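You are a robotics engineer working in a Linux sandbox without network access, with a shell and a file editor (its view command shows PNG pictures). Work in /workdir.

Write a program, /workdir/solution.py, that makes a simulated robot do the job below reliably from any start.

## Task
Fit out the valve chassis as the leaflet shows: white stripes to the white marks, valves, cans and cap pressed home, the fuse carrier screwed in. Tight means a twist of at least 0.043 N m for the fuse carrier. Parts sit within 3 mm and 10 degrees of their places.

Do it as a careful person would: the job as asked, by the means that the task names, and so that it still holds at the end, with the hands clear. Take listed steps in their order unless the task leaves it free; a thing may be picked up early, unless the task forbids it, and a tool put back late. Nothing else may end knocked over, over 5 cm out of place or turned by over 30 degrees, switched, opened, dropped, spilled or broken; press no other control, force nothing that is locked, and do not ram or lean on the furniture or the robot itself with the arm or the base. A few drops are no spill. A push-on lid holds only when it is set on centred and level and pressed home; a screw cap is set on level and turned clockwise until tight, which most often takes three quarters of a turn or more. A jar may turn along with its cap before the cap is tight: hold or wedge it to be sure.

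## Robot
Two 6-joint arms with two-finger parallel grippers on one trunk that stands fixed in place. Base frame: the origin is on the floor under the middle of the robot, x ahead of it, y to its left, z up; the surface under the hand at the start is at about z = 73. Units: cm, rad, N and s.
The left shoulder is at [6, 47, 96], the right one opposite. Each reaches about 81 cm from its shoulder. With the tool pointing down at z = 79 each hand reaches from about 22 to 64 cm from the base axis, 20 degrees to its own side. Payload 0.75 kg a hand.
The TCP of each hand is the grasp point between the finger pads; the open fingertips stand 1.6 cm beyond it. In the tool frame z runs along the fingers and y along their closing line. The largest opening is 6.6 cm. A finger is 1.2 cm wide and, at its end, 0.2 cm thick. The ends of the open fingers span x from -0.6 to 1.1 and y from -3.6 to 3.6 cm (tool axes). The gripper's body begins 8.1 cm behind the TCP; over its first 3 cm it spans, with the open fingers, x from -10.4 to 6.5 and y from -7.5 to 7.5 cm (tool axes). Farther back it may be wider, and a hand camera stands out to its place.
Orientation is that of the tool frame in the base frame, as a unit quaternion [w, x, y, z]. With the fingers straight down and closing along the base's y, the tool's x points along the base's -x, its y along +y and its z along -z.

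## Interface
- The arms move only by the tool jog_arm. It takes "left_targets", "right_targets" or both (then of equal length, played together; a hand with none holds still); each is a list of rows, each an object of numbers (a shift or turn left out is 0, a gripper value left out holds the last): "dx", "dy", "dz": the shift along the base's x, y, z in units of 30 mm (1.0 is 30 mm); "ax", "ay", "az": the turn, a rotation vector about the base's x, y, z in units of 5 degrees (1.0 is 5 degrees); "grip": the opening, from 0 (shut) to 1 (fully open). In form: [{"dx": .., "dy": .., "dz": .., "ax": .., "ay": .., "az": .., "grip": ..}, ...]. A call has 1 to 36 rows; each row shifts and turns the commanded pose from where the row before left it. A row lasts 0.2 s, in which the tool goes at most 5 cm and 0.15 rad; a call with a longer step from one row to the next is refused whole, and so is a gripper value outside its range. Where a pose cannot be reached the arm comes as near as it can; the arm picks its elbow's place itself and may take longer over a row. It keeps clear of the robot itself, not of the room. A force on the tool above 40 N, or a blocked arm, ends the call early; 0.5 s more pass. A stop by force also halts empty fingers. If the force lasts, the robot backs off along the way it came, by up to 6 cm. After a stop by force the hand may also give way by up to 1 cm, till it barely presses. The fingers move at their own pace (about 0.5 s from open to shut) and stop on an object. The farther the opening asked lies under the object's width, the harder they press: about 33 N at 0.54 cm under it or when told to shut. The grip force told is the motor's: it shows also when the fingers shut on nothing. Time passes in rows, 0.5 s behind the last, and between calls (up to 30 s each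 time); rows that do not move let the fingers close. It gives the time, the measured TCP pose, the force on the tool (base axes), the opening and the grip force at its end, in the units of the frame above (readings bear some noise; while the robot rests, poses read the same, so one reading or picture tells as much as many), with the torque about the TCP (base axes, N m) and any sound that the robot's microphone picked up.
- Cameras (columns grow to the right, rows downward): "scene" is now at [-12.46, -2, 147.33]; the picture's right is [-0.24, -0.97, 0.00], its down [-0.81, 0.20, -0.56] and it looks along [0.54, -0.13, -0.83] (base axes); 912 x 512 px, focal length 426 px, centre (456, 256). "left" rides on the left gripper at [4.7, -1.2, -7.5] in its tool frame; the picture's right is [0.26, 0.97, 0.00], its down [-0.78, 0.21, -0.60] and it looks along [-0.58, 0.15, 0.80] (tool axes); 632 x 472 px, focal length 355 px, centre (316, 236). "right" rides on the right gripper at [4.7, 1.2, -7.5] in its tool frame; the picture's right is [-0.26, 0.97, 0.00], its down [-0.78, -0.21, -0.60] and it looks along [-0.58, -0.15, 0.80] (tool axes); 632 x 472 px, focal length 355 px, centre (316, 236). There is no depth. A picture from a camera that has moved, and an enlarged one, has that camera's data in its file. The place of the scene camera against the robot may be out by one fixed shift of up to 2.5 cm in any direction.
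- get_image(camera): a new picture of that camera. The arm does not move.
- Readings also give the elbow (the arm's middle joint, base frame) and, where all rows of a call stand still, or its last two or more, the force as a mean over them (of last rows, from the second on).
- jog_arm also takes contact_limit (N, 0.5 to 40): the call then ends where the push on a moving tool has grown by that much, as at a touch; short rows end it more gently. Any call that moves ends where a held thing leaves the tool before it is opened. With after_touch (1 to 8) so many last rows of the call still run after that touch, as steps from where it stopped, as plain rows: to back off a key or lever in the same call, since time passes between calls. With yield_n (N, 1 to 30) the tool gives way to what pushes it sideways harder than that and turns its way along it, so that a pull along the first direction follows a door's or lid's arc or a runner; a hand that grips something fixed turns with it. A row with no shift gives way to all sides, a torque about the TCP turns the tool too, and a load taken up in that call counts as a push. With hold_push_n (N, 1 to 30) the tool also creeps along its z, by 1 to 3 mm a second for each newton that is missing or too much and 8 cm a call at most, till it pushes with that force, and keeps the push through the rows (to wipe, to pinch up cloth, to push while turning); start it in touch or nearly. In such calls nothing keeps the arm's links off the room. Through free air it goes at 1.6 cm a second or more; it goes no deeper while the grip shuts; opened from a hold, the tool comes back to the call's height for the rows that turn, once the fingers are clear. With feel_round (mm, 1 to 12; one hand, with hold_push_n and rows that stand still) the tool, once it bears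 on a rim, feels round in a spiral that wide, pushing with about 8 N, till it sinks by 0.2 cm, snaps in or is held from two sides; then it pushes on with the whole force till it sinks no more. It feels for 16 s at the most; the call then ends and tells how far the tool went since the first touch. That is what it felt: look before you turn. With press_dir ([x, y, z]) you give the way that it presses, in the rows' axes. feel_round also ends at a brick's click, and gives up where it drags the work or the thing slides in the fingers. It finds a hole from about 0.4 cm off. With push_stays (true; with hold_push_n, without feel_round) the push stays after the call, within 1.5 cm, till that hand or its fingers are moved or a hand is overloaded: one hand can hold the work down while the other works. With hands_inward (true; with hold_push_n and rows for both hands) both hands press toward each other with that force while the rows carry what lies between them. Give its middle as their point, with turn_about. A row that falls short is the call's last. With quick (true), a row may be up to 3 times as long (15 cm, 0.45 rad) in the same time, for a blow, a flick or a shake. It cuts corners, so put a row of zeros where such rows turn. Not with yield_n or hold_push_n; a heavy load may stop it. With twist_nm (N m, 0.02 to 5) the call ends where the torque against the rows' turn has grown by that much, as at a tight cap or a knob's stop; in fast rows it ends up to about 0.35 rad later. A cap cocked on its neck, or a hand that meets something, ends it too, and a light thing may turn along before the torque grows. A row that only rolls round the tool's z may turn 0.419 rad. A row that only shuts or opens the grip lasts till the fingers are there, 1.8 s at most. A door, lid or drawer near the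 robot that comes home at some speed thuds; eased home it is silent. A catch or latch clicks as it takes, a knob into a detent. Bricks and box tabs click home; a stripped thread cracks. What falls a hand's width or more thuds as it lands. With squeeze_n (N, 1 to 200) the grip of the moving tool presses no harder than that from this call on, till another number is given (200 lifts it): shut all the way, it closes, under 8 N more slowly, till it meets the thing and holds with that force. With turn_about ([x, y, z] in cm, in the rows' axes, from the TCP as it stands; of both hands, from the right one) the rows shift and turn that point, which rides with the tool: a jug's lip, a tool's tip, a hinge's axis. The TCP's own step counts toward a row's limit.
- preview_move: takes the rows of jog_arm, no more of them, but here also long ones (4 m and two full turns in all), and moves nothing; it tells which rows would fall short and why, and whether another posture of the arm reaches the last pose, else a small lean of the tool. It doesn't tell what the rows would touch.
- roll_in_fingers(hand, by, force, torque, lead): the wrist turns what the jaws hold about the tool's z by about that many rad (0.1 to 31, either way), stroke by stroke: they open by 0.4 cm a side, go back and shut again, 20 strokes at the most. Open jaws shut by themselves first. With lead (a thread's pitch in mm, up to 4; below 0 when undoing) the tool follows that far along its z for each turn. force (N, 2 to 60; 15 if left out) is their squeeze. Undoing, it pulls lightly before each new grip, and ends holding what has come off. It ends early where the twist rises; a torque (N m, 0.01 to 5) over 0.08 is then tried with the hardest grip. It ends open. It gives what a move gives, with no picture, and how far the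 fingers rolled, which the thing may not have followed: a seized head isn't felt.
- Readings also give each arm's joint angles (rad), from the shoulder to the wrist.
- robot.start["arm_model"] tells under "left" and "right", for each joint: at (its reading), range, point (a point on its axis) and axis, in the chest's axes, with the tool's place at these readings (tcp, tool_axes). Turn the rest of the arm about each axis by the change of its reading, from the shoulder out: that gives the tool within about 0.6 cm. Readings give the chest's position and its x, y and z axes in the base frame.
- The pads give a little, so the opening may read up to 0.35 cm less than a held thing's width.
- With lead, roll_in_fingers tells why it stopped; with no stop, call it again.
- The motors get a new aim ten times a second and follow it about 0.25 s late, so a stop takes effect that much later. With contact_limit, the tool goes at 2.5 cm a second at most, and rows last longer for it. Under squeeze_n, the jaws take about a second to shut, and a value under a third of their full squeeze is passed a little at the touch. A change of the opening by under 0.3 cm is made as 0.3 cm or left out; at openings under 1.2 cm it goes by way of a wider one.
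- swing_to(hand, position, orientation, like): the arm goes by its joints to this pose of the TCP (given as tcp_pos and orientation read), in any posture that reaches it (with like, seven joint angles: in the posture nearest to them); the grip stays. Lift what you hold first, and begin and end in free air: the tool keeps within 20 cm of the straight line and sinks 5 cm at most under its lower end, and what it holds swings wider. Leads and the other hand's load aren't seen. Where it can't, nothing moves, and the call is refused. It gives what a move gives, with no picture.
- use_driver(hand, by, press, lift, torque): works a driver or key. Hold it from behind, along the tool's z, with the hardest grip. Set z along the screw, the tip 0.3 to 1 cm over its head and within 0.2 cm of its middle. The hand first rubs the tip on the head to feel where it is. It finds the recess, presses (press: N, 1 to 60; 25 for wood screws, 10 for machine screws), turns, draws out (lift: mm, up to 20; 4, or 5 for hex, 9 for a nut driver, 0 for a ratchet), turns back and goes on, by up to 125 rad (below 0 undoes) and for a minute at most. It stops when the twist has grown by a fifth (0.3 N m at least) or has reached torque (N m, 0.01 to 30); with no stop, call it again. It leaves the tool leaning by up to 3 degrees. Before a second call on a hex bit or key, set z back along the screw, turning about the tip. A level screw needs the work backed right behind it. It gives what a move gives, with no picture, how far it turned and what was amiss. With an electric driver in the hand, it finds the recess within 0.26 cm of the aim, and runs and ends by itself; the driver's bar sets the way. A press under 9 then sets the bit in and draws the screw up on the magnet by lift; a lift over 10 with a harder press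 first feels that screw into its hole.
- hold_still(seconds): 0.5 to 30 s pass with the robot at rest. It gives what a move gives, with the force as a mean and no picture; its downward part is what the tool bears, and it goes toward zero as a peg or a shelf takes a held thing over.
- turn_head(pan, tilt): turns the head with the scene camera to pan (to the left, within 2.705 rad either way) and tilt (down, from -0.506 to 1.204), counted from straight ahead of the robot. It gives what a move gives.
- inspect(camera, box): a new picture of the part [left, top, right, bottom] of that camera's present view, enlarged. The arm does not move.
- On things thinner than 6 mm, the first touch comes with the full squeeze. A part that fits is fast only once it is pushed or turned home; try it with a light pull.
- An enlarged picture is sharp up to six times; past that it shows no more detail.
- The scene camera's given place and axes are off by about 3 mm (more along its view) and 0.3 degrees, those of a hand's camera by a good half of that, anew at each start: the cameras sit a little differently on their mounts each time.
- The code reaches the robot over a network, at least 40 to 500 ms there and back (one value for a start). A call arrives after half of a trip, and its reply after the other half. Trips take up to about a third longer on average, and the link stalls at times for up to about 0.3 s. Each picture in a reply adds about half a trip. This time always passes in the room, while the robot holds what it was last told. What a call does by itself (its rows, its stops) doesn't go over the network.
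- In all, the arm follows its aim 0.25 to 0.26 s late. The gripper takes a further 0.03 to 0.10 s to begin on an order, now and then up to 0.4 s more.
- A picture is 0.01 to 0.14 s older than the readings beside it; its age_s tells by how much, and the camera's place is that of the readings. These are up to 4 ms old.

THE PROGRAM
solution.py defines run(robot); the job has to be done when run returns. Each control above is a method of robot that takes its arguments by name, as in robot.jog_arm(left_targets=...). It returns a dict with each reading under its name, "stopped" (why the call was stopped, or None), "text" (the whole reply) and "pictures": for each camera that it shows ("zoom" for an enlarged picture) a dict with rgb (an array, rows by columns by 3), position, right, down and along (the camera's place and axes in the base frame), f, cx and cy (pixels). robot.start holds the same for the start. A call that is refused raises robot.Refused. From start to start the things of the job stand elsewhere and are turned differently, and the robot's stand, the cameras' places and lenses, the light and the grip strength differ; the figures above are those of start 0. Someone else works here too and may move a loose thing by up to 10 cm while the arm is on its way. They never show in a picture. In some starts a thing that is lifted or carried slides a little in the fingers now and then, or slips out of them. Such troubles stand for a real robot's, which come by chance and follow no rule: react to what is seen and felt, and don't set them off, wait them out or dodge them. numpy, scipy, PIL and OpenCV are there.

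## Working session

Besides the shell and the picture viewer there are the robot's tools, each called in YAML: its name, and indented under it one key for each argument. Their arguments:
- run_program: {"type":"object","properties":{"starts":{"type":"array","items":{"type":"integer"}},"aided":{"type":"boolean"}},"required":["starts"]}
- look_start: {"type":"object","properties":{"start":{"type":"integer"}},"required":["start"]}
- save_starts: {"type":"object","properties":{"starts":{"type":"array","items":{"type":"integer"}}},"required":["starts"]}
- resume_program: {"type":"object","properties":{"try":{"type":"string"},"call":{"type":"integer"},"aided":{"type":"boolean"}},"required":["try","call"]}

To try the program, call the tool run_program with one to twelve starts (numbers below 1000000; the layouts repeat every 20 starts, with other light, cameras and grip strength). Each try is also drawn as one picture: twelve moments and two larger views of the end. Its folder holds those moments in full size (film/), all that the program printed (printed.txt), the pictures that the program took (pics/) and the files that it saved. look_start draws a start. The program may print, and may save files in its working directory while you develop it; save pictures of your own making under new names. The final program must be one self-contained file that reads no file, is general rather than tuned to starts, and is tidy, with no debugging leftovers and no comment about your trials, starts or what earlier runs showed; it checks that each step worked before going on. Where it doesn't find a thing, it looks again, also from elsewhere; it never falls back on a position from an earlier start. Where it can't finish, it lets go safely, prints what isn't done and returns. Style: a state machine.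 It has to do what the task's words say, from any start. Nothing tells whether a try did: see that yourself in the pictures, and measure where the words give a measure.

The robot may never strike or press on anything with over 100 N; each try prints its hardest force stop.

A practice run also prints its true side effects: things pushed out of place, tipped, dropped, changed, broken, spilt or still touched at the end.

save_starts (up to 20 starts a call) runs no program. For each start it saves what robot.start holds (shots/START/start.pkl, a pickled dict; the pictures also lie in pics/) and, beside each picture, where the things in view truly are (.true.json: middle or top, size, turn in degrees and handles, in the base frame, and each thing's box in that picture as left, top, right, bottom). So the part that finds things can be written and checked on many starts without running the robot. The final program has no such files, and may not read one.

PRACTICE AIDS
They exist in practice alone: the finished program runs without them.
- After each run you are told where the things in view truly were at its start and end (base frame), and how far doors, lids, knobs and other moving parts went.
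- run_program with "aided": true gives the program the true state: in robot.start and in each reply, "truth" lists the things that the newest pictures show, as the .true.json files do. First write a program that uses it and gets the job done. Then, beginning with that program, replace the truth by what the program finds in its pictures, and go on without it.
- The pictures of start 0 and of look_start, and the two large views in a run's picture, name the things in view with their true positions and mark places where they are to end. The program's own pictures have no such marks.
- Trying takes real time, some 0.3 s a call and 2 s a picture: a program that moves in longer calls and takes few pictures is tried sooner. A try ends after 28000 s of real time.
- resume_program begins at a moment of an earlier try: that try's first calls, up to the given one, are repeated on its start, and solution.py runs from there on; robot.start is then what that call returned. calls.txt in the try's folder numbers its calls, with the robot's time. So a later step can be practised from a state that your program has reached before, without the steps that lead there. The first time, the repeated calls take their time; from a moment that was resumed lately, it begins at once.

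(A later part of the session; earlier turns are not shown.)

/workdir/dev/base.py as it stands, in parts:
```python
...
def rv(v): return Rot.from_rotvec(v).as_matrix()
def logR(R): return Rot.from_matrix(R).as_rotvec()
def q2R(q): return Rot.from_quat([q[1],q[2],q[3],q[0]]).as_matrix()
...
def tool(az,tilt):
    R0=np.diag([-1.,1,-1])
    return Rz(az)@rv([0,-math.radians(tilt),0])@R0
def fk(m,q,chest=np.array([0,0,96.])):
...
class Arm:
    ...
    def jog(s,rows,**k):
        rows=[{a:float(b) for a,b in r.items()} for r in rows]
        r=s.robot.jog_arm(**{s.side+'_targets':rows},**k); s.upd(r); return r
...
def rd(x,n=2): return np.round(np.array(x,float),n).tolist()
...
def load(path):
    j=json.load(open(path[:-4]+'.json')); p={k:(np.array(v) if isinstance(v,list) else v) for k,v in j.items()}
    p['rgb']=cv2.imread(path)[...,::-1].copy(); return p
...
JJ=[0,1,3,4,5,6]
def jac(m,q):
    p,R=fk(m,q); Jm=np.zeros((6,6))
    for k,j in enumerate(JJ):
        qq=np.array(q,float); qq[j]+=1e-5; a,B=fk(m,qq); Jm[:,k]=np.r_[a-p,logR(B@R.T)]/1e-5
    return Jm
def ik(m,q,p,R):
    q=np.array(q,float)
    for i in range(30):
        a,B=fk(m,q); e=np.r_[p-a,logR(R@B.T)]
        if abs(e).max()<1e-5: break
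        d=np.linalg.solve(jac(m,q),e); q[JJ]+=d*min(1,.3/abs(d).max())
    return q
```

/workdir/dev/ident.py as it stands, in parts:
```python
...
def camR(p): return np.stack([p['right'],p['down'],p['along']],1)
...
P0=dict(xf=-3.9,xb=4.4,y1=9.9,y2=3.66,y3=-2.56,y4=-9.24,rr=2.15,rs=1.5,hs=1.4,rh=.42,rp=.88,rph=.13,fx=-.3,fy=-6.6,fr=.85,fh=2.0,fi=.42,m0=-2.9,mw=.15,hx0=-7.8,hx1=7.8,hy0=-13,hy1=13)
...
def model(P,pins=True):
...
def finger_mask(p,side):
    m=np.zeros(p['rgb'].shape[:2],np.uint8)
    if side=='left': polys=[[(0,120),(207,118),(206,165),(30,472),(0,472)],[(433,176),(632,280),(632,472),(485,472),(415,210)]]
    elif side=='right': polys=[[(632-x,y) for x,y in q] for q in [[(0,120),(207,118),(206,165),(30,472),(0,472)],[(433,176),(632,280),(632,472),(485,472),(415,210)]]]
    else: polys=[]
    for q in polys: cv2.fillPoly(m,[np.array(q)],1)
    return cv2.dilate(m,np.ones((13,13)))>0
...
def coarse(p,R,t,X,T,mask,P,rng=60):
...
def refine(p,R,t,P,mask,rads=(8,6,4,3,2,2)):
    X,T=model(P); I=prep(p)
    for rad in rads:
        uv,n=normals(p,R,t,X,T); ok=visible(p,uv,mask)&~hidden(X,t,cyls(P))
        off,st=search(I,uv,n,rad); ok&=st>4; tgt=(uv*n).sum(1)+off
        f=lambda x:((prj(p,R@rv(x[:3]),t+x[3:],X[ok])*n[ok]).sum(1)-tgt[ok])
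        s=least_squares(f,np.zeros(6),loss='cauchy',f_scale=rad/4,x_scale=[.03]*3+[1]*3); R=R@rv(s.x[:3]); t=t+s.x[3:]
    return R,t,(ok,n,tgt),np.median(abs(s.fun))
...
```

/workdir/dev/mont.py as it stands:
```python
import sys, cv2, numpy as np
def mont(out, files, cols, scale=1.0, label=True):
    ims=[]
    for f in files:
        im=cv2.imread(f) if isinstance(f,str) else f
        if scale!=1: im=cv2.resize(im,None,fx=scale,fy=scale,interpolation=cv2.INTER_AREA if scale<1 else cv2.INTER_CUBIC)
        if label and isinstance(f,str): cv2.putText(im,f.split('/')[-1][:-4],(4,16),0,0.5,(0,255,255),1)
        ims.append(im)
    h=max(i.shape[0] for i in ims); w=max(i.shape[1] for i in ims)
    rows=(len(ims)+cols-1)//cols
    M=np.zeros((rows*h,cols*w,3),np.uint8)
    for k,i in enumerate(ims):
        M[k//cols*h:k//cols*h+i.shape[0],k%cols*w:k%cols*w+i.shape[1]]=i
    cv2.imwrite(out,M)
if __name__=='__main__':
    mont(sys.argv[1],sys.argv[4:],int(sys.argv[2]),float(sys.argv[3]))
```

View /workdir/view/a.png

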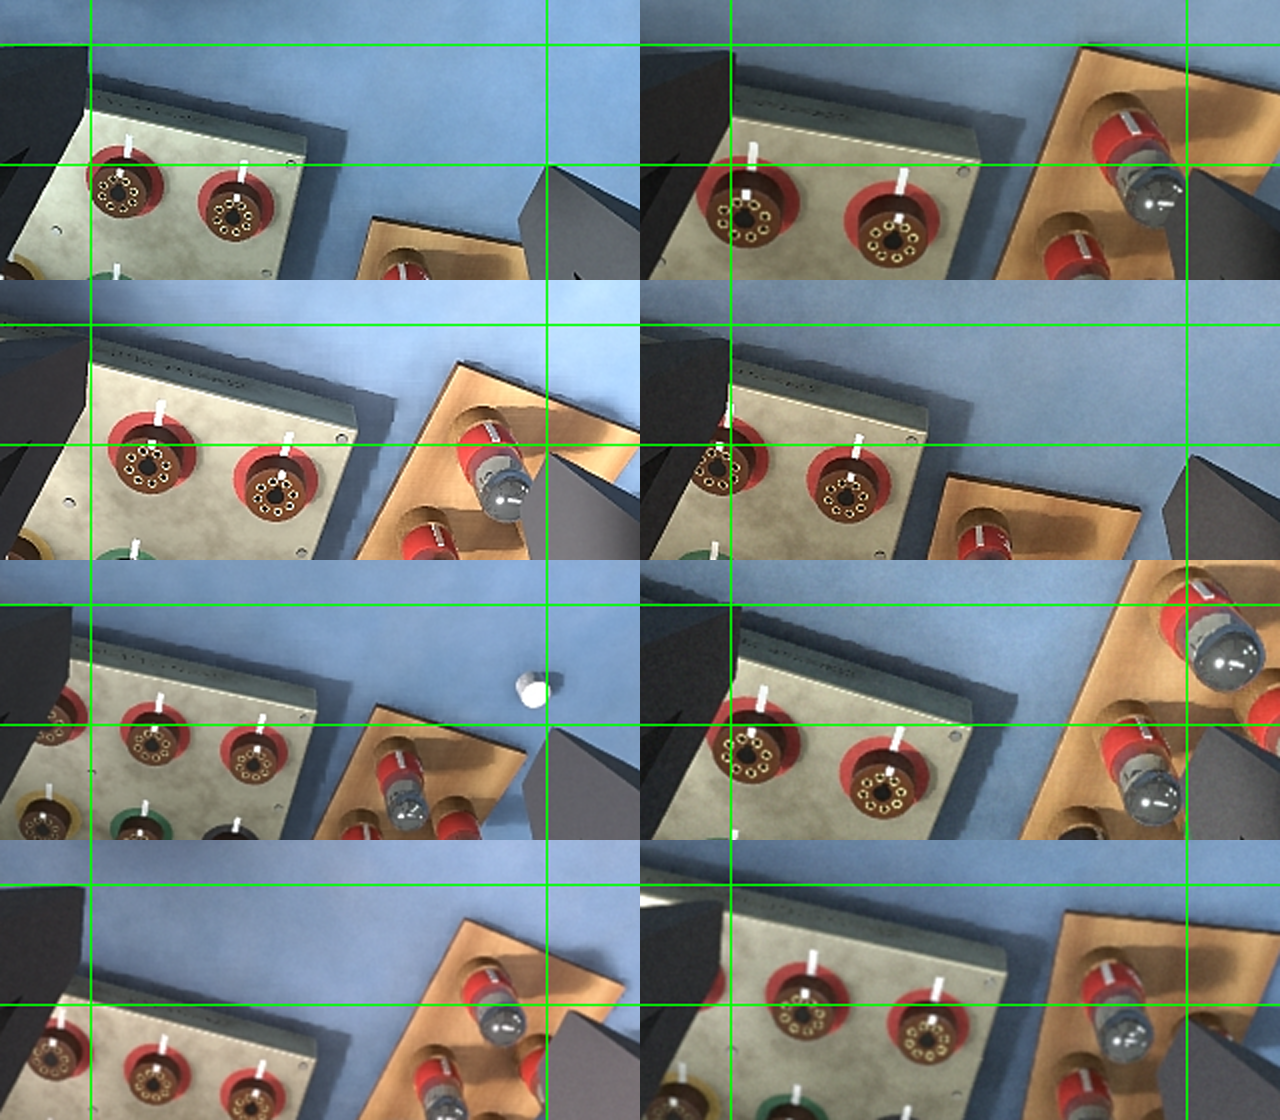

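```bash
cd /workdir; cat > dev/fr.py <<'E'
import sys; sys.path.insert(0,'/workdir/dev')
from base import *
np.set_printoptions(linewidth=200,suppress=True,precision=1)
st,log=pickle.load(open(sys.argv[1]+'/log.pkl','rb')); prev=None
for tag,side,qc,r in log:
    if side!=sys.argv[2]: continue
    m=st['arm_model'][side]; q=ik(m,qc,np.array(r[side+'_tcp_pos']),q2R(r[side+'_orientation']))
    F=np.r_[np.array(r.get(side+'_mean force',r[side+'_force']))/100,r[side+'_torque']]; tau=jac(m,q).T@F
    f=lambda x,k='%5.0f':' '.join(k%v for v in x)
    print('%6s'%tag,f((q-prev)[JJ]*1000) if prev is not None else '','|',f((qc-q)[JJ]*1000,'%5.1f'),'|',f(tau,'%5.2f'),'|',f(np.array(r[side+'_tcp_pos'])-fk(m,qc)[0],'%5.2f')); prev=q
E
python3 dev/fr.py runs/005_start0 left
```

```text
    go  |   7.7   8.1   4.5 -24.5 -13.0  19.2 | -0.03 -0.52 -0.41 -0.04 -0.10 -0.02 | -0.03  0.15  0.50
  rand    17    -2   -53   -62    38    49 |   9.4 -22.0  -7.0 -30.5  -6.8  28.3 |  0.15  0.79  0.37  0.05 -0.03  0.00 | -0.09  0.22 -1.67
  wait    -1     0    -4     2     3    -0 |  10.2 -22.2  -2.6 -33.0 -10.0  28.5 | -0.05  0.80  0.30  0.03 -0.07  0.02 | -0.05  0.20 -1.54
  wait    -0    -3     3     1    -5    -3 |  10.6 -19.0  -6.0 -34.1  -5.1  31.8 | -0.05  0.75  0.29  0.05 -0.05  0.02 | -0.05  0.20 -1.44
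  rand    -0    36    68   120     0  -116 |   6.7   9.6  -3.3 -25.1  -5.0  20.3 | -0.02 -0.49 -0.34 -0.03 -0.11 -0.01 | -0.11  0.10  0.39
  rand    31   -67    17   -95     8    61 |  10.8 -20.7   5.2 -36.7  -6.5  34.5 | -0.03 -0.02 -0.90  0.02 -0.69  0.03 |  0.05  0.02 -1.05
  rand   -78    31   -88   -10   -21    15 |  10.8   2.9  -4.5 -34.0 -12.9  34.0 | -0.15  0.11  0.80 -0.04  0.57 -0.01 | -0.16  0.34 -0.19
  rand    48    -1   132   106    -6    12 |   6.6  -1.4  -0.9 -20.2  -4.8  23.0 |  0.06 -0.06 -0.57  0.01 -0.42 -0.02 | -0.03  0.12 -0.14
  wait     0     1    -1    -2     3     1 |   6.2  -2.1   0.0 -18.6  -7.6  21.7 | -0.05 -0.12 -0.39 -0.05 -0.25 -0.03 | -0.05  0.14 -0.17
  wait    -0    -1     2     0    -1    -0 |   6.2  -1.4  -1.9 -18.7  -6.4  21.8 |  0.01 -0.09 -0.31 -0.04 -0.20 -0.04 | -0.07  0.16 -0.19
  rand     5     0  -113   -20   -21   -51 |  11.2  -1.1  -9.6 -34.8  -8.2  25.6 |  0.19  0.15  0.38  0.09  0.26  0.04 | -0.14  0.35 -0.54
  rand   -25    56   112   -52    -2    -4 |   7.9  13.2  -9.6 -33.5   0.3  31.6 | -0.10 -0.46 -0.28  0.02 -0.09  0.03 | -0.19  0.11  0.37
  rand    14   -46   -69    71   -41    44 |   8.8 -17.9 -17.0 -29.8  -6.7  29.4 |  0.10  0.76  0.30 -0.01  0.05 -0.04 | -0.28  0.40 -1.78
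  rand   -69    41    37   -92    90   -72 |   6.7  10.6   1.2 -28.6  -6.0  22.0 |  0.13 -0.22 -0.20  0.05 -0.12  0.02 | -0.07 -0.01  0.56
  wait    -1     1     1     1    -0    -2 |   7.8   9.7   0.1 -29.9  -5.8  23.7 |  0.06 -0.36 -0.17  0.05 -0.03  0.03 | -0.07  0.04  0.47
  wait     0     0     1    -2     1     1 |   7.5   9.3  -0.8 -28.2  -7.1  22.5 | -0.02 -0.31 -0.11  0.01  0.00  0.00 | -0.10  0.08  0.41
  rand    32   -66   -39    81   -86    -7 |  11.0 -20.1  -9.0 -31.4 -11.2  28.4 |  0.08  0.64  0.13  0.00 -0.06 -0.03 | -0.12  0.36 -1.65
  rand    11     0   -50   -27     5    77 |  10.0 -13.7  -9.3 -35.1  -7.1  37.8 | -0.18  0.66  0.50  0.01  0.14  0.06 | -0.12  0.24 -1.28
  rand   -25    79    34   -70    36    46 |   6.5  11.5  -5.0 -31.3   2.9  27.7 | -0.28 -0.45 -0.30 -0.02 -0.10  0.04 | -0.11 -0.02  0.46
  rand    36     1    24    32    -2    18 |   4.4  12.4 -10.4 -18.7   3.4  19.3 |  0.11 -0.46 -0.30 -0.01 -0.05 -0.02 | -0.15  0.11  0.33
  wait    -0     1     1     1     0    -1 |   4.7  11.7 -11.2 -20.0   3.1  20.3 | -0.04 -0.52 -0.38  0.00 -0.09  0.02 | -0.17  0.13  0.26
  wait     0     1    -1    -1     2     1 |   4.7  10.7 -10.6 -18.7   0.8  19.6 |  0.10 -0.46 -0.34 -0.04 -0.09 -0.04 | -0.18  0.16  0.21
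  rand    68   -41    30    13    -9   -34 |   7.9 -17.1  -4.3 -21.8  -3.4  24.0 |  0.30  0.13 -0.87  0.05 -0.62 -0.01 | -0.05  0.24 -1.16
  rand   -79    10     2    70   -64   -15 |  12.4  11.2 -13.0 -30.7   2.1  31.0 |  0.09 -0.55 -0.24  0.06 -0.01  0.01 | -0.00  0.40  0.18
  rand    79    33   -93   -17   122    42 |   5.0  10.4 -18.0 -23.5   1.4  20.6 |  0.17 -0.00  0.72  0.05  0.47 -0.02 | -0.33  0.25 -0.06
dither  -113     9   118    -2   -70  -105 |   8.5   2.3 -13.4 -27.1   1.3  24.6 | -0.13  0.08 -0.09 -0.07 -0.05 -0.02 | -0.21  0.29 -0.33
dither    93     2   -90   -46     1   101 |   6.5  -6.5 -11.1 -20.4  -4.7  21.7 | -0.03  0.29  0.14  0.02  0.01  0.01 | -0.21  0.34 -0.85
dither  -109   -23    48   -66    39  -131 |   8.7 -10.4 -10.5 -26.2  -5.2  25.1 | -0.12  0.41 -0.15  0.00 -0.19  0.03 | -0.27  0.36 -1.05
dither   102   -33    41     2    19     8 |   6.9  -8.0  -7.6 -23.2  -7.5  24.5 | -0.23  0.19 -0.10 -0.06 -0.12  0.00 | -0.25  0.30 -0.80
dither   -58   -11     2    73   -84    26 |   6.7  -8.9  -4.5 -26.4  -5.2  22.8 | -0.06  0.31 -0.05 -0.03 -0.17  0.01 | -0.17  0.16 -0.73
dither    74   -23  -117   -42    40    43 |   8.7 -14.4  -5.7 -23.0   0.4  23.9 |  0.06  0.09 -0.80  0.04 -0.57  0.03 |  0.07  0.17 -1.09
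dither   -10    31    22    21    37     7 |   8.1   1.4  -4.3 -26.6  -4.3  26.6 | -0.06 -0.20 -0.18 -0.05 -0.02 -0.00 | -0.08  0.18 -0.14
dither    20   -16    39    29     6   -66 |   8.5  -9.1  -6.4 -29.9  -6.3  24.8 |  0.04  0.33 -0.02 -0.02 -0.11 -0.01 | -0.17  0.22 -0.82
  step     0     1    -2     2     3    -3 |  10.4  -6.7  -0.8 -27.4  -5.2  31.3 |  0.09  0.06 -0.19 -0.01 -0.18 -0.02 |  0.04  0.20 -0.46
  step     1     0     2     7     2     0 |  11.6  -3.9   1.6 -29.9  -3.5  34.9 | -0.00 -0.46 -0.70 -0.03 -0.37 -0.02 |  0.13  0.15 -0.19
  step     6    -1     5     2    10    11 |   7.3   0.5   1.0 -28.0  -9.1  28.1 | -0.01 -0.15 -0.18 -0.04 -0.12 -0.02 | -0.11  0.09 -0.01
  step     1     0     8    -0    -2     2 |   8.2   3.5  -3.4 -24.0  -3.3  30.2 | -0.14 -0.43 -0.70 -0.03 -0.34  0.00 | -0.03  0.16  0.04
  step     2     1    -1    -1     5    13 |   7.8   5.3   1.1 -19.1  -4.4  21.5 | -0.14 -0.49 -0.49 -0.04 -0.24  0.02 |  0.07  0.13  0.30
  step     1     0     6     9     7     1 |   8.5   7.9  -1.0 -24.1  -7.9  24.9 | -0.06 -0.29 -0.14 -0.00  0.02 -0.01 | -0.04  0.18  0.34
  step     2     1     5     6     0    -1 |   8.6  10.3  -2.3 -25.7  -4.3  29.7 | -0.12 -0.36 -0.32 -0.05 -0.06  0.02 | -0.02  0.13  0.45
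  step     4     2     7    -4     2    16 |   6.5  11.6  -5.4 -17.9  -2.3  18.0 | -0.10 -0.59 -0.28  0.01 -0.07  0.01 | -0.05  0.17  0.42
  step    -1     4     3    13     8    -2 |   9.1  10.9  -4.9 -27.1  -5.9  23.5 |  0.12 -0.33 -0.04 -0.01  0.05 -0.03 | -0.09  0.20  0.38
  step    -0     2     3     3     0     1 |  11.3  12.0  -3.9 -25.8  -2.4  26.4 |  0.07 -0.42 -0.31  0.02 -0.09 -0.00 |  0.08  0.22  0.50
  step     6     4     4     2     2     8 |   7.3  11.1  -3.5 -23.7  -0.2  22.0 |  0.05 -0.34 -0.26 -0.04 -0.11 -0.01 | -0.02  0.06  0.48
  step    -0     4     1     1    10    -2 |   9.3   9.7  -1.0 -20.7  -5.7  27.5 |  0.00 -0.57 -0.33 -0.03 -0.09  0.00 |  0.07  0.19  0.46
  step     0     0     0    -2     0     1 |   7.3   6.2  -5.0 -22.4 -10.1  22.4 |  0.06 -0.30 -0.23  0.04 -0.05 -0.01 | -0.17  0.25  0.09
  step     0    -1     1    -1    -7    -0 |   5.1   3.8 -10.5 -25.7  -6.7  18.8 | -0.19  0.06  0.20 -0.09  0.18 -0.02 | -0.36  0.21 -0.21
  step    -2    -0     0    -3    -7    -1 |   5.2   1.1 -14.6 -26.4  -3.8  15.4 | -0.00  0.07  0.20  0.00  0.15 -0.01 | -0.41  0.26 -0.49
  step    -3     1    -7    -1     1   -14 |   6.7  -2.7 -11.9 -29.1  -9.2  25.9 | -0.15  0.63  0.88  0.01  0.39  0.06 | -0.40  0.31 -0.64
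  step     1     0    -5   -11    -1     3 |   4.0  -6.0 -11.2 -22.3 -12.7  18.7 | -0.15  0.47  0.48 -0.06  0.22 -0.02 | -0.46  0.32 -0.83
  step    -3    -1    -5     1    -5    -4 |   4.6  -7.8 -10.2 -26.9 -12.0  18.3 | -0.14  0.33  0.25 -0.01  0.09  0.02 | -0.47  0.27 -0.89
  step    -5    -1    -3     1    -5    -8 |   7.1 -10.0 -11.7 -31.9 -11.3  22.0 |  0.01  0.60  0.49 -0.03  0.15 -0.00 | -0.44  0.33 -1.07
  step     0    -0    -6   -10    -5    -5 |   4.7 -12.9  -9.5 -26.2 -10.3  22.9 | -0.08  0.65  0.36 -0.01  0.10  0.02 | -0.41  0.24 -1.15
  step    -3     0    -6    -2    -2    -4 |   5.5 -16.1  -8.0 -28.1 -12.3  23.3 |  0.16  0.46  0.15  0.07 -0.02  0.04 | -0.40  0.25 -1.29
  step     0    -2     0    -7    -5     3 |   3.0 -17.5 -12.2 -25.6 -10.9  16.5 | -0.14  0.67  0.23 -0.03 -0.01  0.03 | -0.52  0.24 -1.53
  step    -5    -0    -9    -1     1   -16 |   6.4 -20.5  -6.8 -28.1 -15.9  29.0 |  0.11  0.74  0.29 -0.00  0.01 -0.01 | -0.38  0.30 -1.55
  step    -2    -3    -3     0    -7    -4 |   6.4 -20.1  -8.1 -32.3 -12.9  28.7 |  0.17  0.62  0.19  0.04 -0.08  0.01 | -0.40  0.24 -1.56
    go  -543  -803   563    10   679   270 |   9.6  -0.9  19.7 -13.5 -15.0   9.9 | -0.09 -0.08 -0.72 -0.02 -0.49  0.01 |  0.11 -0.06  0.57
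```

```bash
cd /workdir; cat > dev/rig.py <<'E'
import sys; sys.path.insert(0,'/workdir/dev')
from ident import *
PC=dict(P0,xf=-4.007,xb=4.258,y1=9.867,y2=3.615,y3=-2.634,y4=-9.285,rr=2.148,rs=1.516,hs=1.439,rh=.454,fx=-.18,fy=-6.665,fr=.9,fh=1.76,fi=.41,m0=-2.82,mw=.178,hx1=7.75)
CH=np.array([52.3,-3,76.])
LOG=open('log.txt','a') if 'runs' in __import__('os').getcwd() else sys.stdout
def say(*a): print(*a,file=LOG,flush=True)
class Hand(Arm):
    def __init__(s,robot,side,st=None):
        st=st or robot.start
        s.m=st['arm_model'][side]; s.x=np.zeros(12); s.sg=-1 if side=='left' else 1; s.V=[]
        Arm.__init__(s,robot,side)
    def true(s,q=None,p=None,R=None,x=None):
        x=s.x if x is None else x
        if q is None: q,p,R=s.q,s.p,s.R
        p0,R0=fk(s.m,q); qq=np.array(q); qq[JJ]+=x[:6]; p1,R1=fk(s.m,qq); D=R1@R0.T
        return p1+D@(p-p0),D@R
    def read_for(s,p,R):
        q=ik(s.m,s.q,p,R); q[JJ]-=s.x[:6]; return fk(s.m,q)
    def cmd(s,p,R,step=3,astep=.1,still=2,grip=None,**k):
        rows=s.rows(np.array(p,float)-s.cp,logR(R@s.cR.T),step,astep); s.cp=np.array(p,float); s.cR=R
        if grip is not None: rows[0]['grip']=grip
        r=s.jog(rows+[{}]*still,**k)
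        if r['stopped']: say('STOP',r['stopped'])
        return r
    def to(s,p,R,fine=0,**k):
        pr,Rr=s.read_for(np.array(p,float),R); r=s.cmd(pr,Rr,**k)
        for i in range(fine):
            e=pr-s.p; w=logR(Rr@s.R.T)
            if np.linalg.norm(e[:2])<.04 and abs(e[2])<.15: break
            r=s.cmd(s.cp+e*.8,rv(w*.5)@s.cR)
        a,B=s.true(); say(s.side,'to',rd(p),'err',rd(a-p),rd(np.degrees(logR(B@R.T))),'f',rd(s.f,1),'open',s.open)
        return r
    def campose(s,pic,q,p,R,x=None):
        x=s.x if x is None else x
        a,B=s.true(q,p,R,x); return B@rv(x[9:12])@R.T@camR(pic), a+B@(R.T@(pic['position']-p)+x[6:9])
    def aim(s,target,az,tilt,dist):
        R=tool(az,tilt); cam=np.array(target,float)-R@np.array([-0.37,0,0.93])*dist
        return cam-R@np.array([4.7,0,-7.5]),R
    def calibrate(s):
        for az,tilt,dist in [(20,15,26),(65,25,26),(-15,25,26),(45,30,30)]:
            p,R=s.aim(CH+[0,-2*s.sg,0],az*s.sg,tilt,dist); p[2]=max(p[2],89); s.to(p,R)
            pic=s.robot.get_image(camera=s.side)['pictures'][s.side]; m=finger_mask(pic,s.side)
            R,t=s.campose(pic,s.q,s.p,s.R)
            R,t=coarse(pic,R,t-CH,*model(PC),m,PC); R,t,c,res=refine(pic,R,t,PC,m,(12,8,8,6,4,3,2,2)); s.V.append((pic,s.q,s.p,s.R,R,t+CH))
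            def f(x):
                out=[]
                for pic,q,p,R,Rm,tm in s.V:
                    Rc,pc=s.campose(pic,q,p,R,x); E=Rm@Rc.T; out+=list(tm+E@(CH-pc)-CH)+list(np.degrees(logR(E))*.4)
                return np.r_[np.array(out)/.04,x/np.r_[[.04]*6,[.12]*3,[.003]*3]]
            o=least_squares(f,s.x); s.x=o.x; say('cal',res,rd(o.fun[:-12].std()*.04),rd(np.degrees(s.x[:6])),rd(s.x[6:9]))
    def zoom(s,X,half):
        pic=s.robot.start['pictures'][s.side] if 'pictures' in s.robot.start and s.side in s.robot.start['pictures'] else None
        a,B=s.true(); sg=s.sg
        Rm=np.array([[-.257*sg,.966,0],[-.776,-.206*sg,-.596],[-.576,-.153*sg,.803]]).T
        d=(B@Rm).T@(np.array(X)-a-B@[4.7,1.2*sg,-7.5]); u,v=d[:2]/d[2]*354.7+[316,236]; h=half/d[2]*354.7
        return s.robot.inspect(camera=s.side,box=[int(max(0,u-h*1.33)),int(max(0,v-h)),int(min(632,u+h*1.33)),int(min(472,v+h))])
def things(r): return [(t['name'],t['centre'],t['yaw'],t['tilt'],t['foot_top_z']) for t in r['truth']] if isinstance(r.get('truth'),list) else r.get('truth')
E
cat > solution.py <<'E'
import sys, os; sys.path.insert(0,'/workdir/dev')
from rig import *
def run(robot):
    say(things(robot.start))
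    L=Hand(robot,'left'); R=Hand(robot,'right')
    R.to([30,-35,100],tool(0,0)); L.to([32,20,100],tool(0,0))
    R.calibrate(); R.to([30,-25,98],tool(20,10)); L.calibrate()
    # pick the near red valve
    az=-45+27; T=tool(az,25); P=np.array([51.6,17.7,79.0])
    L.to(P+[0,0,10],T,grip=.7); robot.get_image(camera='left')
    L.to(P+[0,0,3.5],T,fine=3); robot.get_image(camera='left')
    L.to(P,T,fine=3,step=1); robot.get_image(camera='left')
    r=L.jog([{'grip':0},{},{}]); say(r['text'])
    r=robot.get_image(camera='left'); say(things(r))
    L.to(P+[0,0,4],T,step=.7); r=robot.get_image(camera='left'); say(things(r))
    L.to(P+[0,0,12],T)
    L.to([36,5,96],tool(-45,25)); r=robot.get_image(camera='left'); say(things(r))
    X=np.array([36,5,92.])
    for az,tilt,dist in [(75,60,20),(45,60,20),(75,85,22)]:
        R.to(*R.aim(X,az,tilt,dist)); robot.get_image(camera='right'); R.zoom(X,3.5)
    R.to([30,-25,98],tool(20,10))
    pickle.dump((robot.start,L.x,R.x,L.cp,L.cR,R.cp,R.cR),open('log.pkl','wb'))
E
```

```text
(no output)
```

run_program:
  starts: [0]
  aided: true

```text
start 0: the program ran to its end; ended at 71 s after 47 calls; force stops 0; side effects: vc if1 is still touched; picture: runs/006_start0/film.png
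truly, at the start (base frame, cm): fuse carrier middle [57.3, -25.7, 75.3], turned 57.0 degrees; black valve middle [64.6, 18.2, 79.2], turned -103.0 degrees; green valve middle [61.2, 24.1, 78.4], turned -43.0 degrees; plug-in capacitor middle [62.7, -29.3, 78.3], turned -88.0 degrees; white top cap middle [61.3, 30.1, 73.8], turned 121.0 degrees; red valve middle [51.6, 17.7, 77.6], turned -63.0 degrees; red valve middle [54.6, 23.8, 77.6], turned -128.0 degrees; red valve middle [58.1, 18.0, 77.6], turned -78.0 degrees; screening can middle [48.4, -27.1, 77.7], turned 57.0 degrees; screening can middle [54.0, -30.8, 77.7], turned 57.0 degrees; screening can middle [59.6, -34.4, 77.7], turned 57.0 degrees; brown valve middle [51.8, -22.2, 78.1], turned -153.0 degrees; small valve stand middle [55.6, -28.2, 74.2], turned -123.0 degrees; valve chassis middle [52.3, -3.0, 76.7], turned -90.0 degrees; valve stand middle [58.0, 21.0, 74.2], turned -88.0 degrees
truly, at the end (base frame, cm): fuse carrier middle [57.3, -25.7, 75.3], turned 57.0 degrees; black valve middle [64.5, 18.2, 79.2], turned -103.0 degrees; green valve middle [61.1, 24.1, 78.4], turned -44.0 degrees; plug-in capacitor middle [62.7, -29.3, 78.3], turned -88.0 degrees; white top cap middle [61.3, 30.1, 73.8], turned 121.0 degrees; red valve middle [35.7, 5.4, 93.9], turned -90.0 degrees; red valve middle [54.5, 23.9, 77.6], turned -128.0 degrees; red valve middle [58.0, 18.0, 77.6], turned -78.0 degrees; screening can middle [48.4, -27.1, 77.7], turned 57.0 degrees; screening can middle [54.0, -30.8, 77.7], turned 57.0 degrees; screening can middle [59.6, -34.4, 77.7], turned 57.0 degrees; brown valve middle [51.8, -22.2, 78.1], turned -153.0 degrees; valve chassis middle [52.3, -3.0, 76.7], turned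 -90.0 degrees; small valve stand middle [55.6, -28.2, 74.2], turned -123.0 degrees; valve stand middle [57.9, 21.0, 74.2], turned -89.0 degrees
```

```bash
cd /workdir; d=$(ls -d runs/* | tail -1); cut -c1-420 $d/log.txt | grep -v '^right_\|^chest\|^head\|elbow'; python3 dev/mont.py view/a.png 4 0.8 $(ls $d/pics/*.png | tail -12)
```

```text
[('fuse carrier', [57.3, -25.7, 75.3], 57.0, 0, [73.9, 76.8]), ('black valve', [64.6, 18.2, 79.2], -103.0, 0, [74.0, 84.5]), ('green valve', [61.2, 24.1, 78.4], -43.0, 0, [74.0, 82.7]), ('plug-in capacitor', [62.7, -29.3, 78.3], -88.0, 0, [74.0, 82.6]), ('white top cap', [61.3, 30.1, 73.8], 121.0, 0, [73.0, 74.7]), ('red valve', [51.6, 17.7, 77.6], -63.0, 0, [74.0, 81.1]), ('red valve', [54.6, 23.8, 77.6], -128.0, 0,
right to [30.0, -35.0, 100.0] err [0.04, 0.03, 0.22] [-0.0, 0.0, -0.11] f [2.1, 0.7, 1.0] open 6.6
left to [32.0, 20.0, 100.0] err [-0.11, 0.05, -0.12] [0.57, 0.46, 0.23] f [1.6, -2.8, 0.4] open 6.6
right to [43.78, -8.1, 90.84] err [-0.23, -0.16, -0.11] [0.26, 0.23, -0.22] f [-2.2, -2.3, -0.1] open 6.6
cal 0.22070844408634827 0.0 [1.25, 0.68, 0.18, -3.09, -0.82, -0.78] [0.0, 0.0, 0.0]
right to [47.44, -15.43, 89.04] err [-0.06, -0.06, -0.9] [0.2, 1.27, 0.2] f [2.7, 1.3, -1.6] open 6.6
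cal 0.20011491007589655 0.02 [1.06, 0.47, 0.35, -2.55, -1.09, -1.31] [0.02, 0.05, 0.07]
right to [41.18, -2.02, 89.04] err [-0.14, -0.16, -0.14] [-0.66, -0.15, 0.35] f [-1.1, -3.2, 0.1] open 6.6
cal 0.21299654797340395 0.03 [1.05, 0.53, 0.23, -2.59, -0.98, -1.25] [0.06, 0.05, 0.09]
right to [41.17, -16.13, 90.47] err [-0.1, -0.11, -0.59] [-0.14, 0.92, 0.02] f [2.0, 2.1, -0.5] open 6.6
cal 0.248927361025153 0.03 [1.06, 0.5, 0.23, -2.6, -0.97, -1.26] [0.07, 0.07, 0.13]
right to [30.0, -25.0, 98.0] err [0.23, 0.04, -0.01] [0.24, -0.2, 0.18] f [2.1, 0.5, -0.6] open 6.6
left to [43.78, 2.1, 90.84] err [-0.38, 0.44, -0.08] [-0.06, 0.54, -0.0] f [-1.6, 3.3, 0.1] open 6.6
cal 0.2026340969833882 0.0 [-1.78, -0.97, 1.38, 4.9, -0.56, -3.19] [0.01, 0.03, 0.0]
left to [47.44, 9.43, 89.04] err [-0.41, 0.26, -1.29] [0.44, 2.27, -0.21] f [3.9, -2.4, -0.8] open 6.6
cal 0.2075490796311641 0.02 [-1.76, -0.72, 0.83, 4.72, -0.2, -3.22] [0.11, 0.06, 0.03]
left to [41.18, -3.98, 89.04] err [-0.42, 0.39, -0.16] [0.17, -0.38, -0.35] f [0.6, -0.9, 1.0] open 6.6
cal 0.18098566186435505 0.05 [-1.65, -0.57, 0.28, 4.62, 0.2, -2.94] [0.22, 0.15, 0.08]
left to [41.17, 10.13, 90.47] err [-0.34, 0.1, -0.79] [0.3, 1.31, -0.44] f [2.2, -1.8, -1.0] open 6.6
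cal 0.22243553727531662 0.05 [-1.61, -0.61, 0.43, 4.6, 0.09, -2.92] [0.19, 0.16, 0.05]
left to [51.6, 17.7, 89.0] err [-0.47, 0.23, 0.06] [-0.62, 0.44, -0.41] f [-2.0, 2.0, 0.0] open 4.6
left to [51.6, 17.7, 82.5] err [-0.04, 0.07, -0.11] [0.23, 0.17, -0.05] f [-1.7, 3.2, 0.6] open 4.6
left to [51.6, 17.7, 79.0] err [0.01, -0.04, -0.07] [-0.18, 0.2, -0.22] f [-1.9, 2.0, 1.0] open 4.6
time_s: 50.9
left_tcp_pos: [51.43, 16.78, 78.76]
left_orientation: [0.223, 0.172, 0.959, -0.024]
left_force: [-1.9, 1.1, -0.6]
left_mean force: [-2.11, 1.59, 0.45]
left_torque: [-0.06, -0.05, -0.04]
left_opening: 2.74
left_grip_force: 33.3
left_joint angles: [0.642, 0.667, 0.0, 1.597, -0.342, 0.476, 0.562]
left joints allow a turn about the tool's z of: [3.491, -2.443]
[('fuse carrier', [57.3, -25.7, 75.3], 57.0, 0, [73.9, 76.8]), ('black valve', [64.6, 18.2, 79.2], -103.0, 0, [74.0, 84.5]), ('green valve', [61.2, 24.1, 78.4], -43.0, 0, [74.0, 82.7]), ('plug-in capacitor', [62.7, -29.3, 78.3], -88.0, 0, [74.0, 82.6]), ('white top cap', [61.3, 30.1, 73.8], 121.0, 0, [73.0, 74.7]), ('red valve', [51.6, 17.7, 77.6], -63.0, 0, [74.0, 81.2]), ('red valve', [54.6, 23.8, 77.6], -128.0, 0,
left to [51.6, 17.7, 83.0] err [-0.48, 0.25, -1.1] [0.03, 1.1, -0.19] f [3.1, -2.5, -2.0] open 2.74
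[('fuse carrier', [57.3, -25.7, 75.3], 57.0, 0, [73.9, 76.8]), ('black valve', [64.5, 18.2, 79.2], -103.0, 0, [74.0, 84.5]), ('green valve', [61.1, 24.1, 78.4], -44.0, 0, [74.0, 82.7]), ('plug-in capacitor', [62.7, -29.3, 78.3], -88.0, 0, [74.0, 82.6]), ('white top cap', [61.3, 30.1, 73.8], 121.0, 0, [73.0, 74.7]), ('red valve', [51.1, 18.0, 80.6], -63.0, 1, [77.0, 84.2]), ('red valve', [54.5, 23.9, 77.6], -128.0, 0,
left to [51.6, 17.7, 91.0] err [-0.68, 0.32, -1.41] [0.53, 1.62, -0.6] f [0.1, -1.6, -2.1] open 2.74
left to [36.0, 5.0, 96.0] err [-0.35, 0.3, -1.37] [0.78, 1.47, -0.28] f [-0.1, -0.9, -2.1] open 2.74
[('fuse carrier', [57.3, -25.7, 75.3], 57.0, 0, [73.9, 76.8]), ('black valve', [64.5, 18.2, 79.2], -103.0, 0, [74.0, 84.5]), ('green valve', [61.1, 24.1, 78.4], -44.0, 0, [74.0, 82.7]), ('plug-in capacitor', [62.7, -29.3, 78.3], -88.0, 0, [74.0, 82.6]), ('white top cap', [61.3, 30.1, 73.8], 121.0, 0, [73.0, 74.7]), ('red valve', [35.6, 5.5, 93.5], -90.0, 1, [89.9, 97.1]), ('red valve', [54.5, 23.9, 77.6], -128.0, 0, 
right to [33.16, -5.59, 95.21] err [-0.28, -0.33, -0.12] [-0.1, 0.85, 0.44] f [-2.1, -0.5, 0.7] open 6.6
right to [28.25, -2.75, 95.21] err [2.62, -1.73, -0.82] [-0.65, 0.82, 15.76] f [1.1, 1.4, -0.8] open 6.6
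right to [32.58, -7.76, 89.7] err [2.29, -1.56, 0.23] [-1.5, -5.46, 14.88] f [-1.0, -0.2, 1.1] open 6.6
right to [30.0, -25.0, 98.0] err [1.91, -1.46, 0.06] [11.79, 4.66, 9.51] f [-0.1, 0.0, -1.4] open 6.6
```

View /workdir/view/a.png

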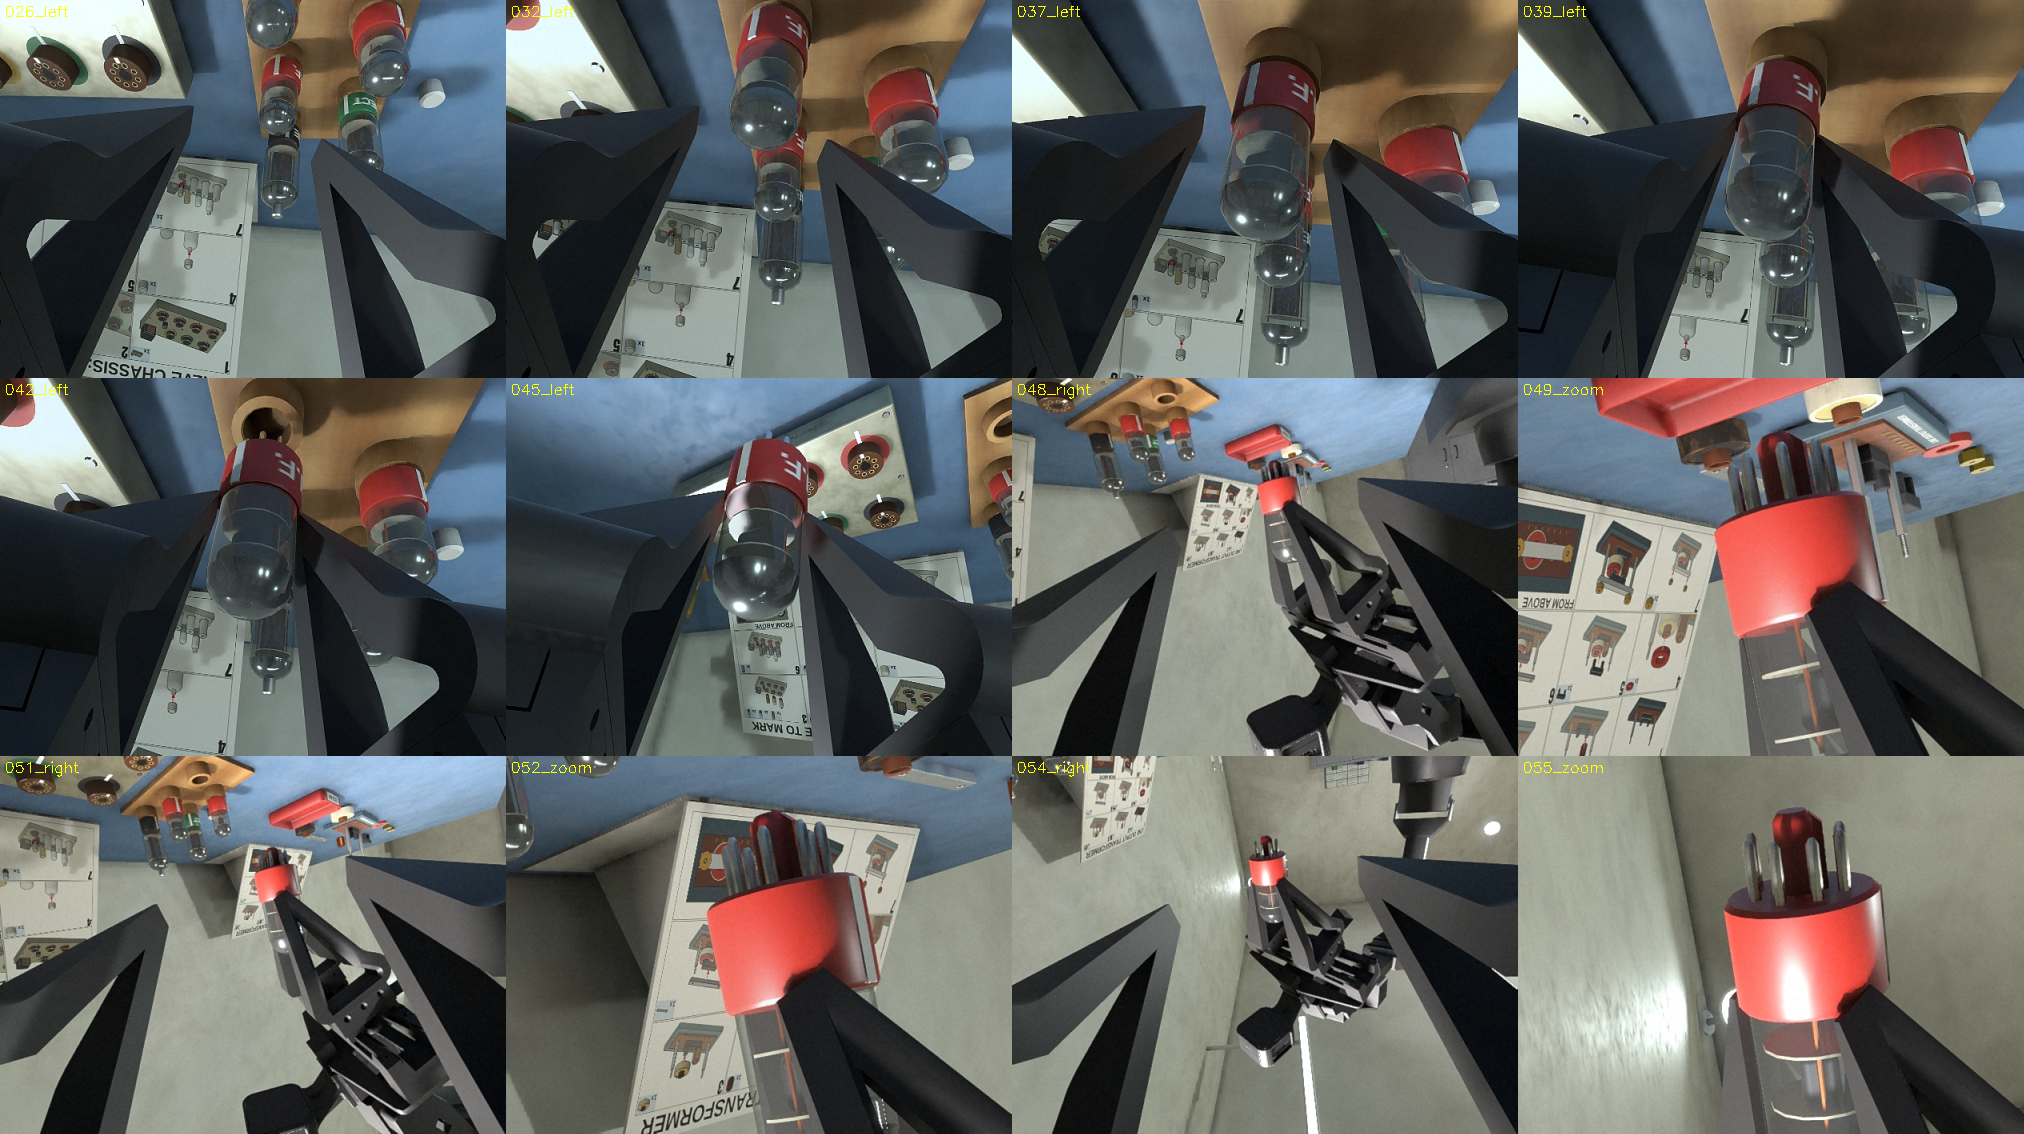

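```bash
cd /workdir; cat > solution.py <<'E'
import sys, os; sys.path.insert(0,'/workdir/dev')
from rig import *
def run(robot):
    st,lx,rx,*_=pickle.load(open('/workdir/runs/006_start0/log.pkl','rb'))
    L=Hand(robot,'left',st); L.x=lx
    L.cp,L.cR=L.read_for(np.array([36,5,96.]),tool(-45,25))
    def valve(r):
        return min([t for t in things(r) if t[0]=='red valve'],key=lambda t:t[1][1])[1:]
    S=CH+[PC['xf'],PC['y1'],PC['hs']]
    L.to(S+[0,0,9],tool(-45,25),fine=2)
    L.to(S+[0,0,5.6],tool(-45,25),fine=4); r=robot.get_image(camera='left'); v=valve(r); say(S,v)
    a,B=L.true(); off=a-np.r_[v[0][:2],v[3][0]]; say('off',off)
    for dx,dy,dyaw in [(.45,0,0),(.3,0,0),(0,.3,0),(.2,0,0),(0,-.2,0),(0,0,30),(0,0,20),(0,0,12),(0,0,-7),(0,0,0)]:
        T=tool(-45+dyaw,25); o=Rz(dyaw)@off
        L.to(S+o+[dx,dy,2.5],T); L.to(S+o+[dx,dy,.4],T,fine=4)
        say('TRIAL',dx,dy,dyaw)
        for k in range(5):
            r=L.cmd(L.cp-[0,0,.6],L.cR,step=.3); say('   ',rd(L.true()[0]-o-S),rd(r['left_mean force'],1),rd(r['left_torque']),r.get('sound'))
        r=robot.get_image(camera='left'); say('   ',valve(r))
    for k in range(14):
        r=L.cmd(L.cp-[0,0,.7],L.cR,step=.35); say('   ',rd(L.true()[0]-o-S),rd(r['left_mean force'],1),rd(r['left_torque']),[(k,v) for k,v in r.items() if 'sound' in k or 'hear' in k])
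        if r['stopped']: break
    say(r['text'])
    r=robot.get_image(camera='left'); say('   ',valve(r))
E
grep -n . runs/006_start0/calls.txt | sed -n 33,42p
```

```text
33:33 53.5 s jog_arm
34:34 53.6 s get_image
35:35 55.3 s jog_arm
36:36 57.8 s jog_arm
37:37 57.9 s get_image
38:38 61.6 s jog_arm
39:39 61.8 s get_image
40:40 61.9 s inspect
41:41 63.5 s jog_arm
42:42 63.6 s get_image
```

resume_program:
  try: "006_start0"
  call: 37
  aided: true

```text
start 0: the program crashed; ended at 238 s after 140 calls; force stops 1, the hardest at 40 N; side effects: vc if1 is still touched; picture: runs/007_start0/film.png
truly, at the start (base frame, cm): fuse carrier middle [57.3, -25.7, 75.3], turned 57.0 degrees; black valve middle [64.6, 18.2, 79.2], turned -103.0 degrees; green valve middle [61.2, 24.1, 78.4], turned -43.0 degrees; plug-in capacitor middle [62.7, -29.3, 78.3], turned -88.0 degrees; white top cap middle [61.3, 30.1, 73.8], turned 121.0 degrees; red valve middle [51.6, 17.7, 77.6], turned -63.0 degrees; red valve middle [54.6, 23.8, 77.6], turned -128.0 degrees; red valve middle [58.1, 18.0, 77.6], turned -78.0 degrees; screening can middle [48.4, -27.1, 77.7], turned 57.0 degrees; screening can middle [54.0, -30.8, 77.7], turned 57.0 degrees; screening can middle [59.6, -34.4, 77.7], turned 57.0 degrees; brown valve middle [51.8, -22.2, 78.1], turned -153.0 degrees; small valve stand middle [55.6, -28.2, 74.2], turned -123.0 degrees; valve chassis middle [52.3, -3.0, 76.7], turned -90.0 degrees; valve stand middle [58.0, 21.0, 74.2], turned -88.0 degrees
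truly, at the end (base frame, cm): fuse carrier middle [57.3, -25.7, 75.3], turned 57.0 degrees; black valve middle [64.5, 18.2, 79.2], turned -103.0 degrees; plug-in capacitor middle [62.7, -29.3, 78.3], turned -88.0 degrees; red valve middle [51.7, 3.7, 78.2], turned -153.0 degrees; red valve middle [54.5, 23.9, 77.6], turned -128.0 degrees; screening can middle [48.4, -27.1, 77.7], turned 57.0 degrees; screening can middle [54.0, -30.8, 77.7], turned 57.0 degrees; screening can middle [59.6, -34.4, 77.7], turned 57.0 degrees; brown valve middle [51.8, -22.2, 78.1], turned -153.0 degrees; valve chassis middle [52.3, -3.0, 76.7], turned -90.0 degrees; valve stand middle [57.9, 21.0, 74.2], turned -89.0 degrees; leaflet middle [81.1, -7.0, 86.3], turned -94.0 degrees; small valve stand middle [55.6, -28.2, 74.2], turned -123.0 degrees
Traceback (most recent call last):
  File "solution.py", line 21, in run
    r=L.cmd(L.cp-[0,0,.7],L.cR,step=.35); say('   ',rd(L.true()[0]-o-S),rd(r['left_mean force'],1),rd(r['left_torque']),[(k,v) for k,v in r.items() if 'sound' in k or 'hear' in k])
                                                                           ~^^^^^^^^^^^^^^^^^^^
KeyError: 'left_mean force'
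```

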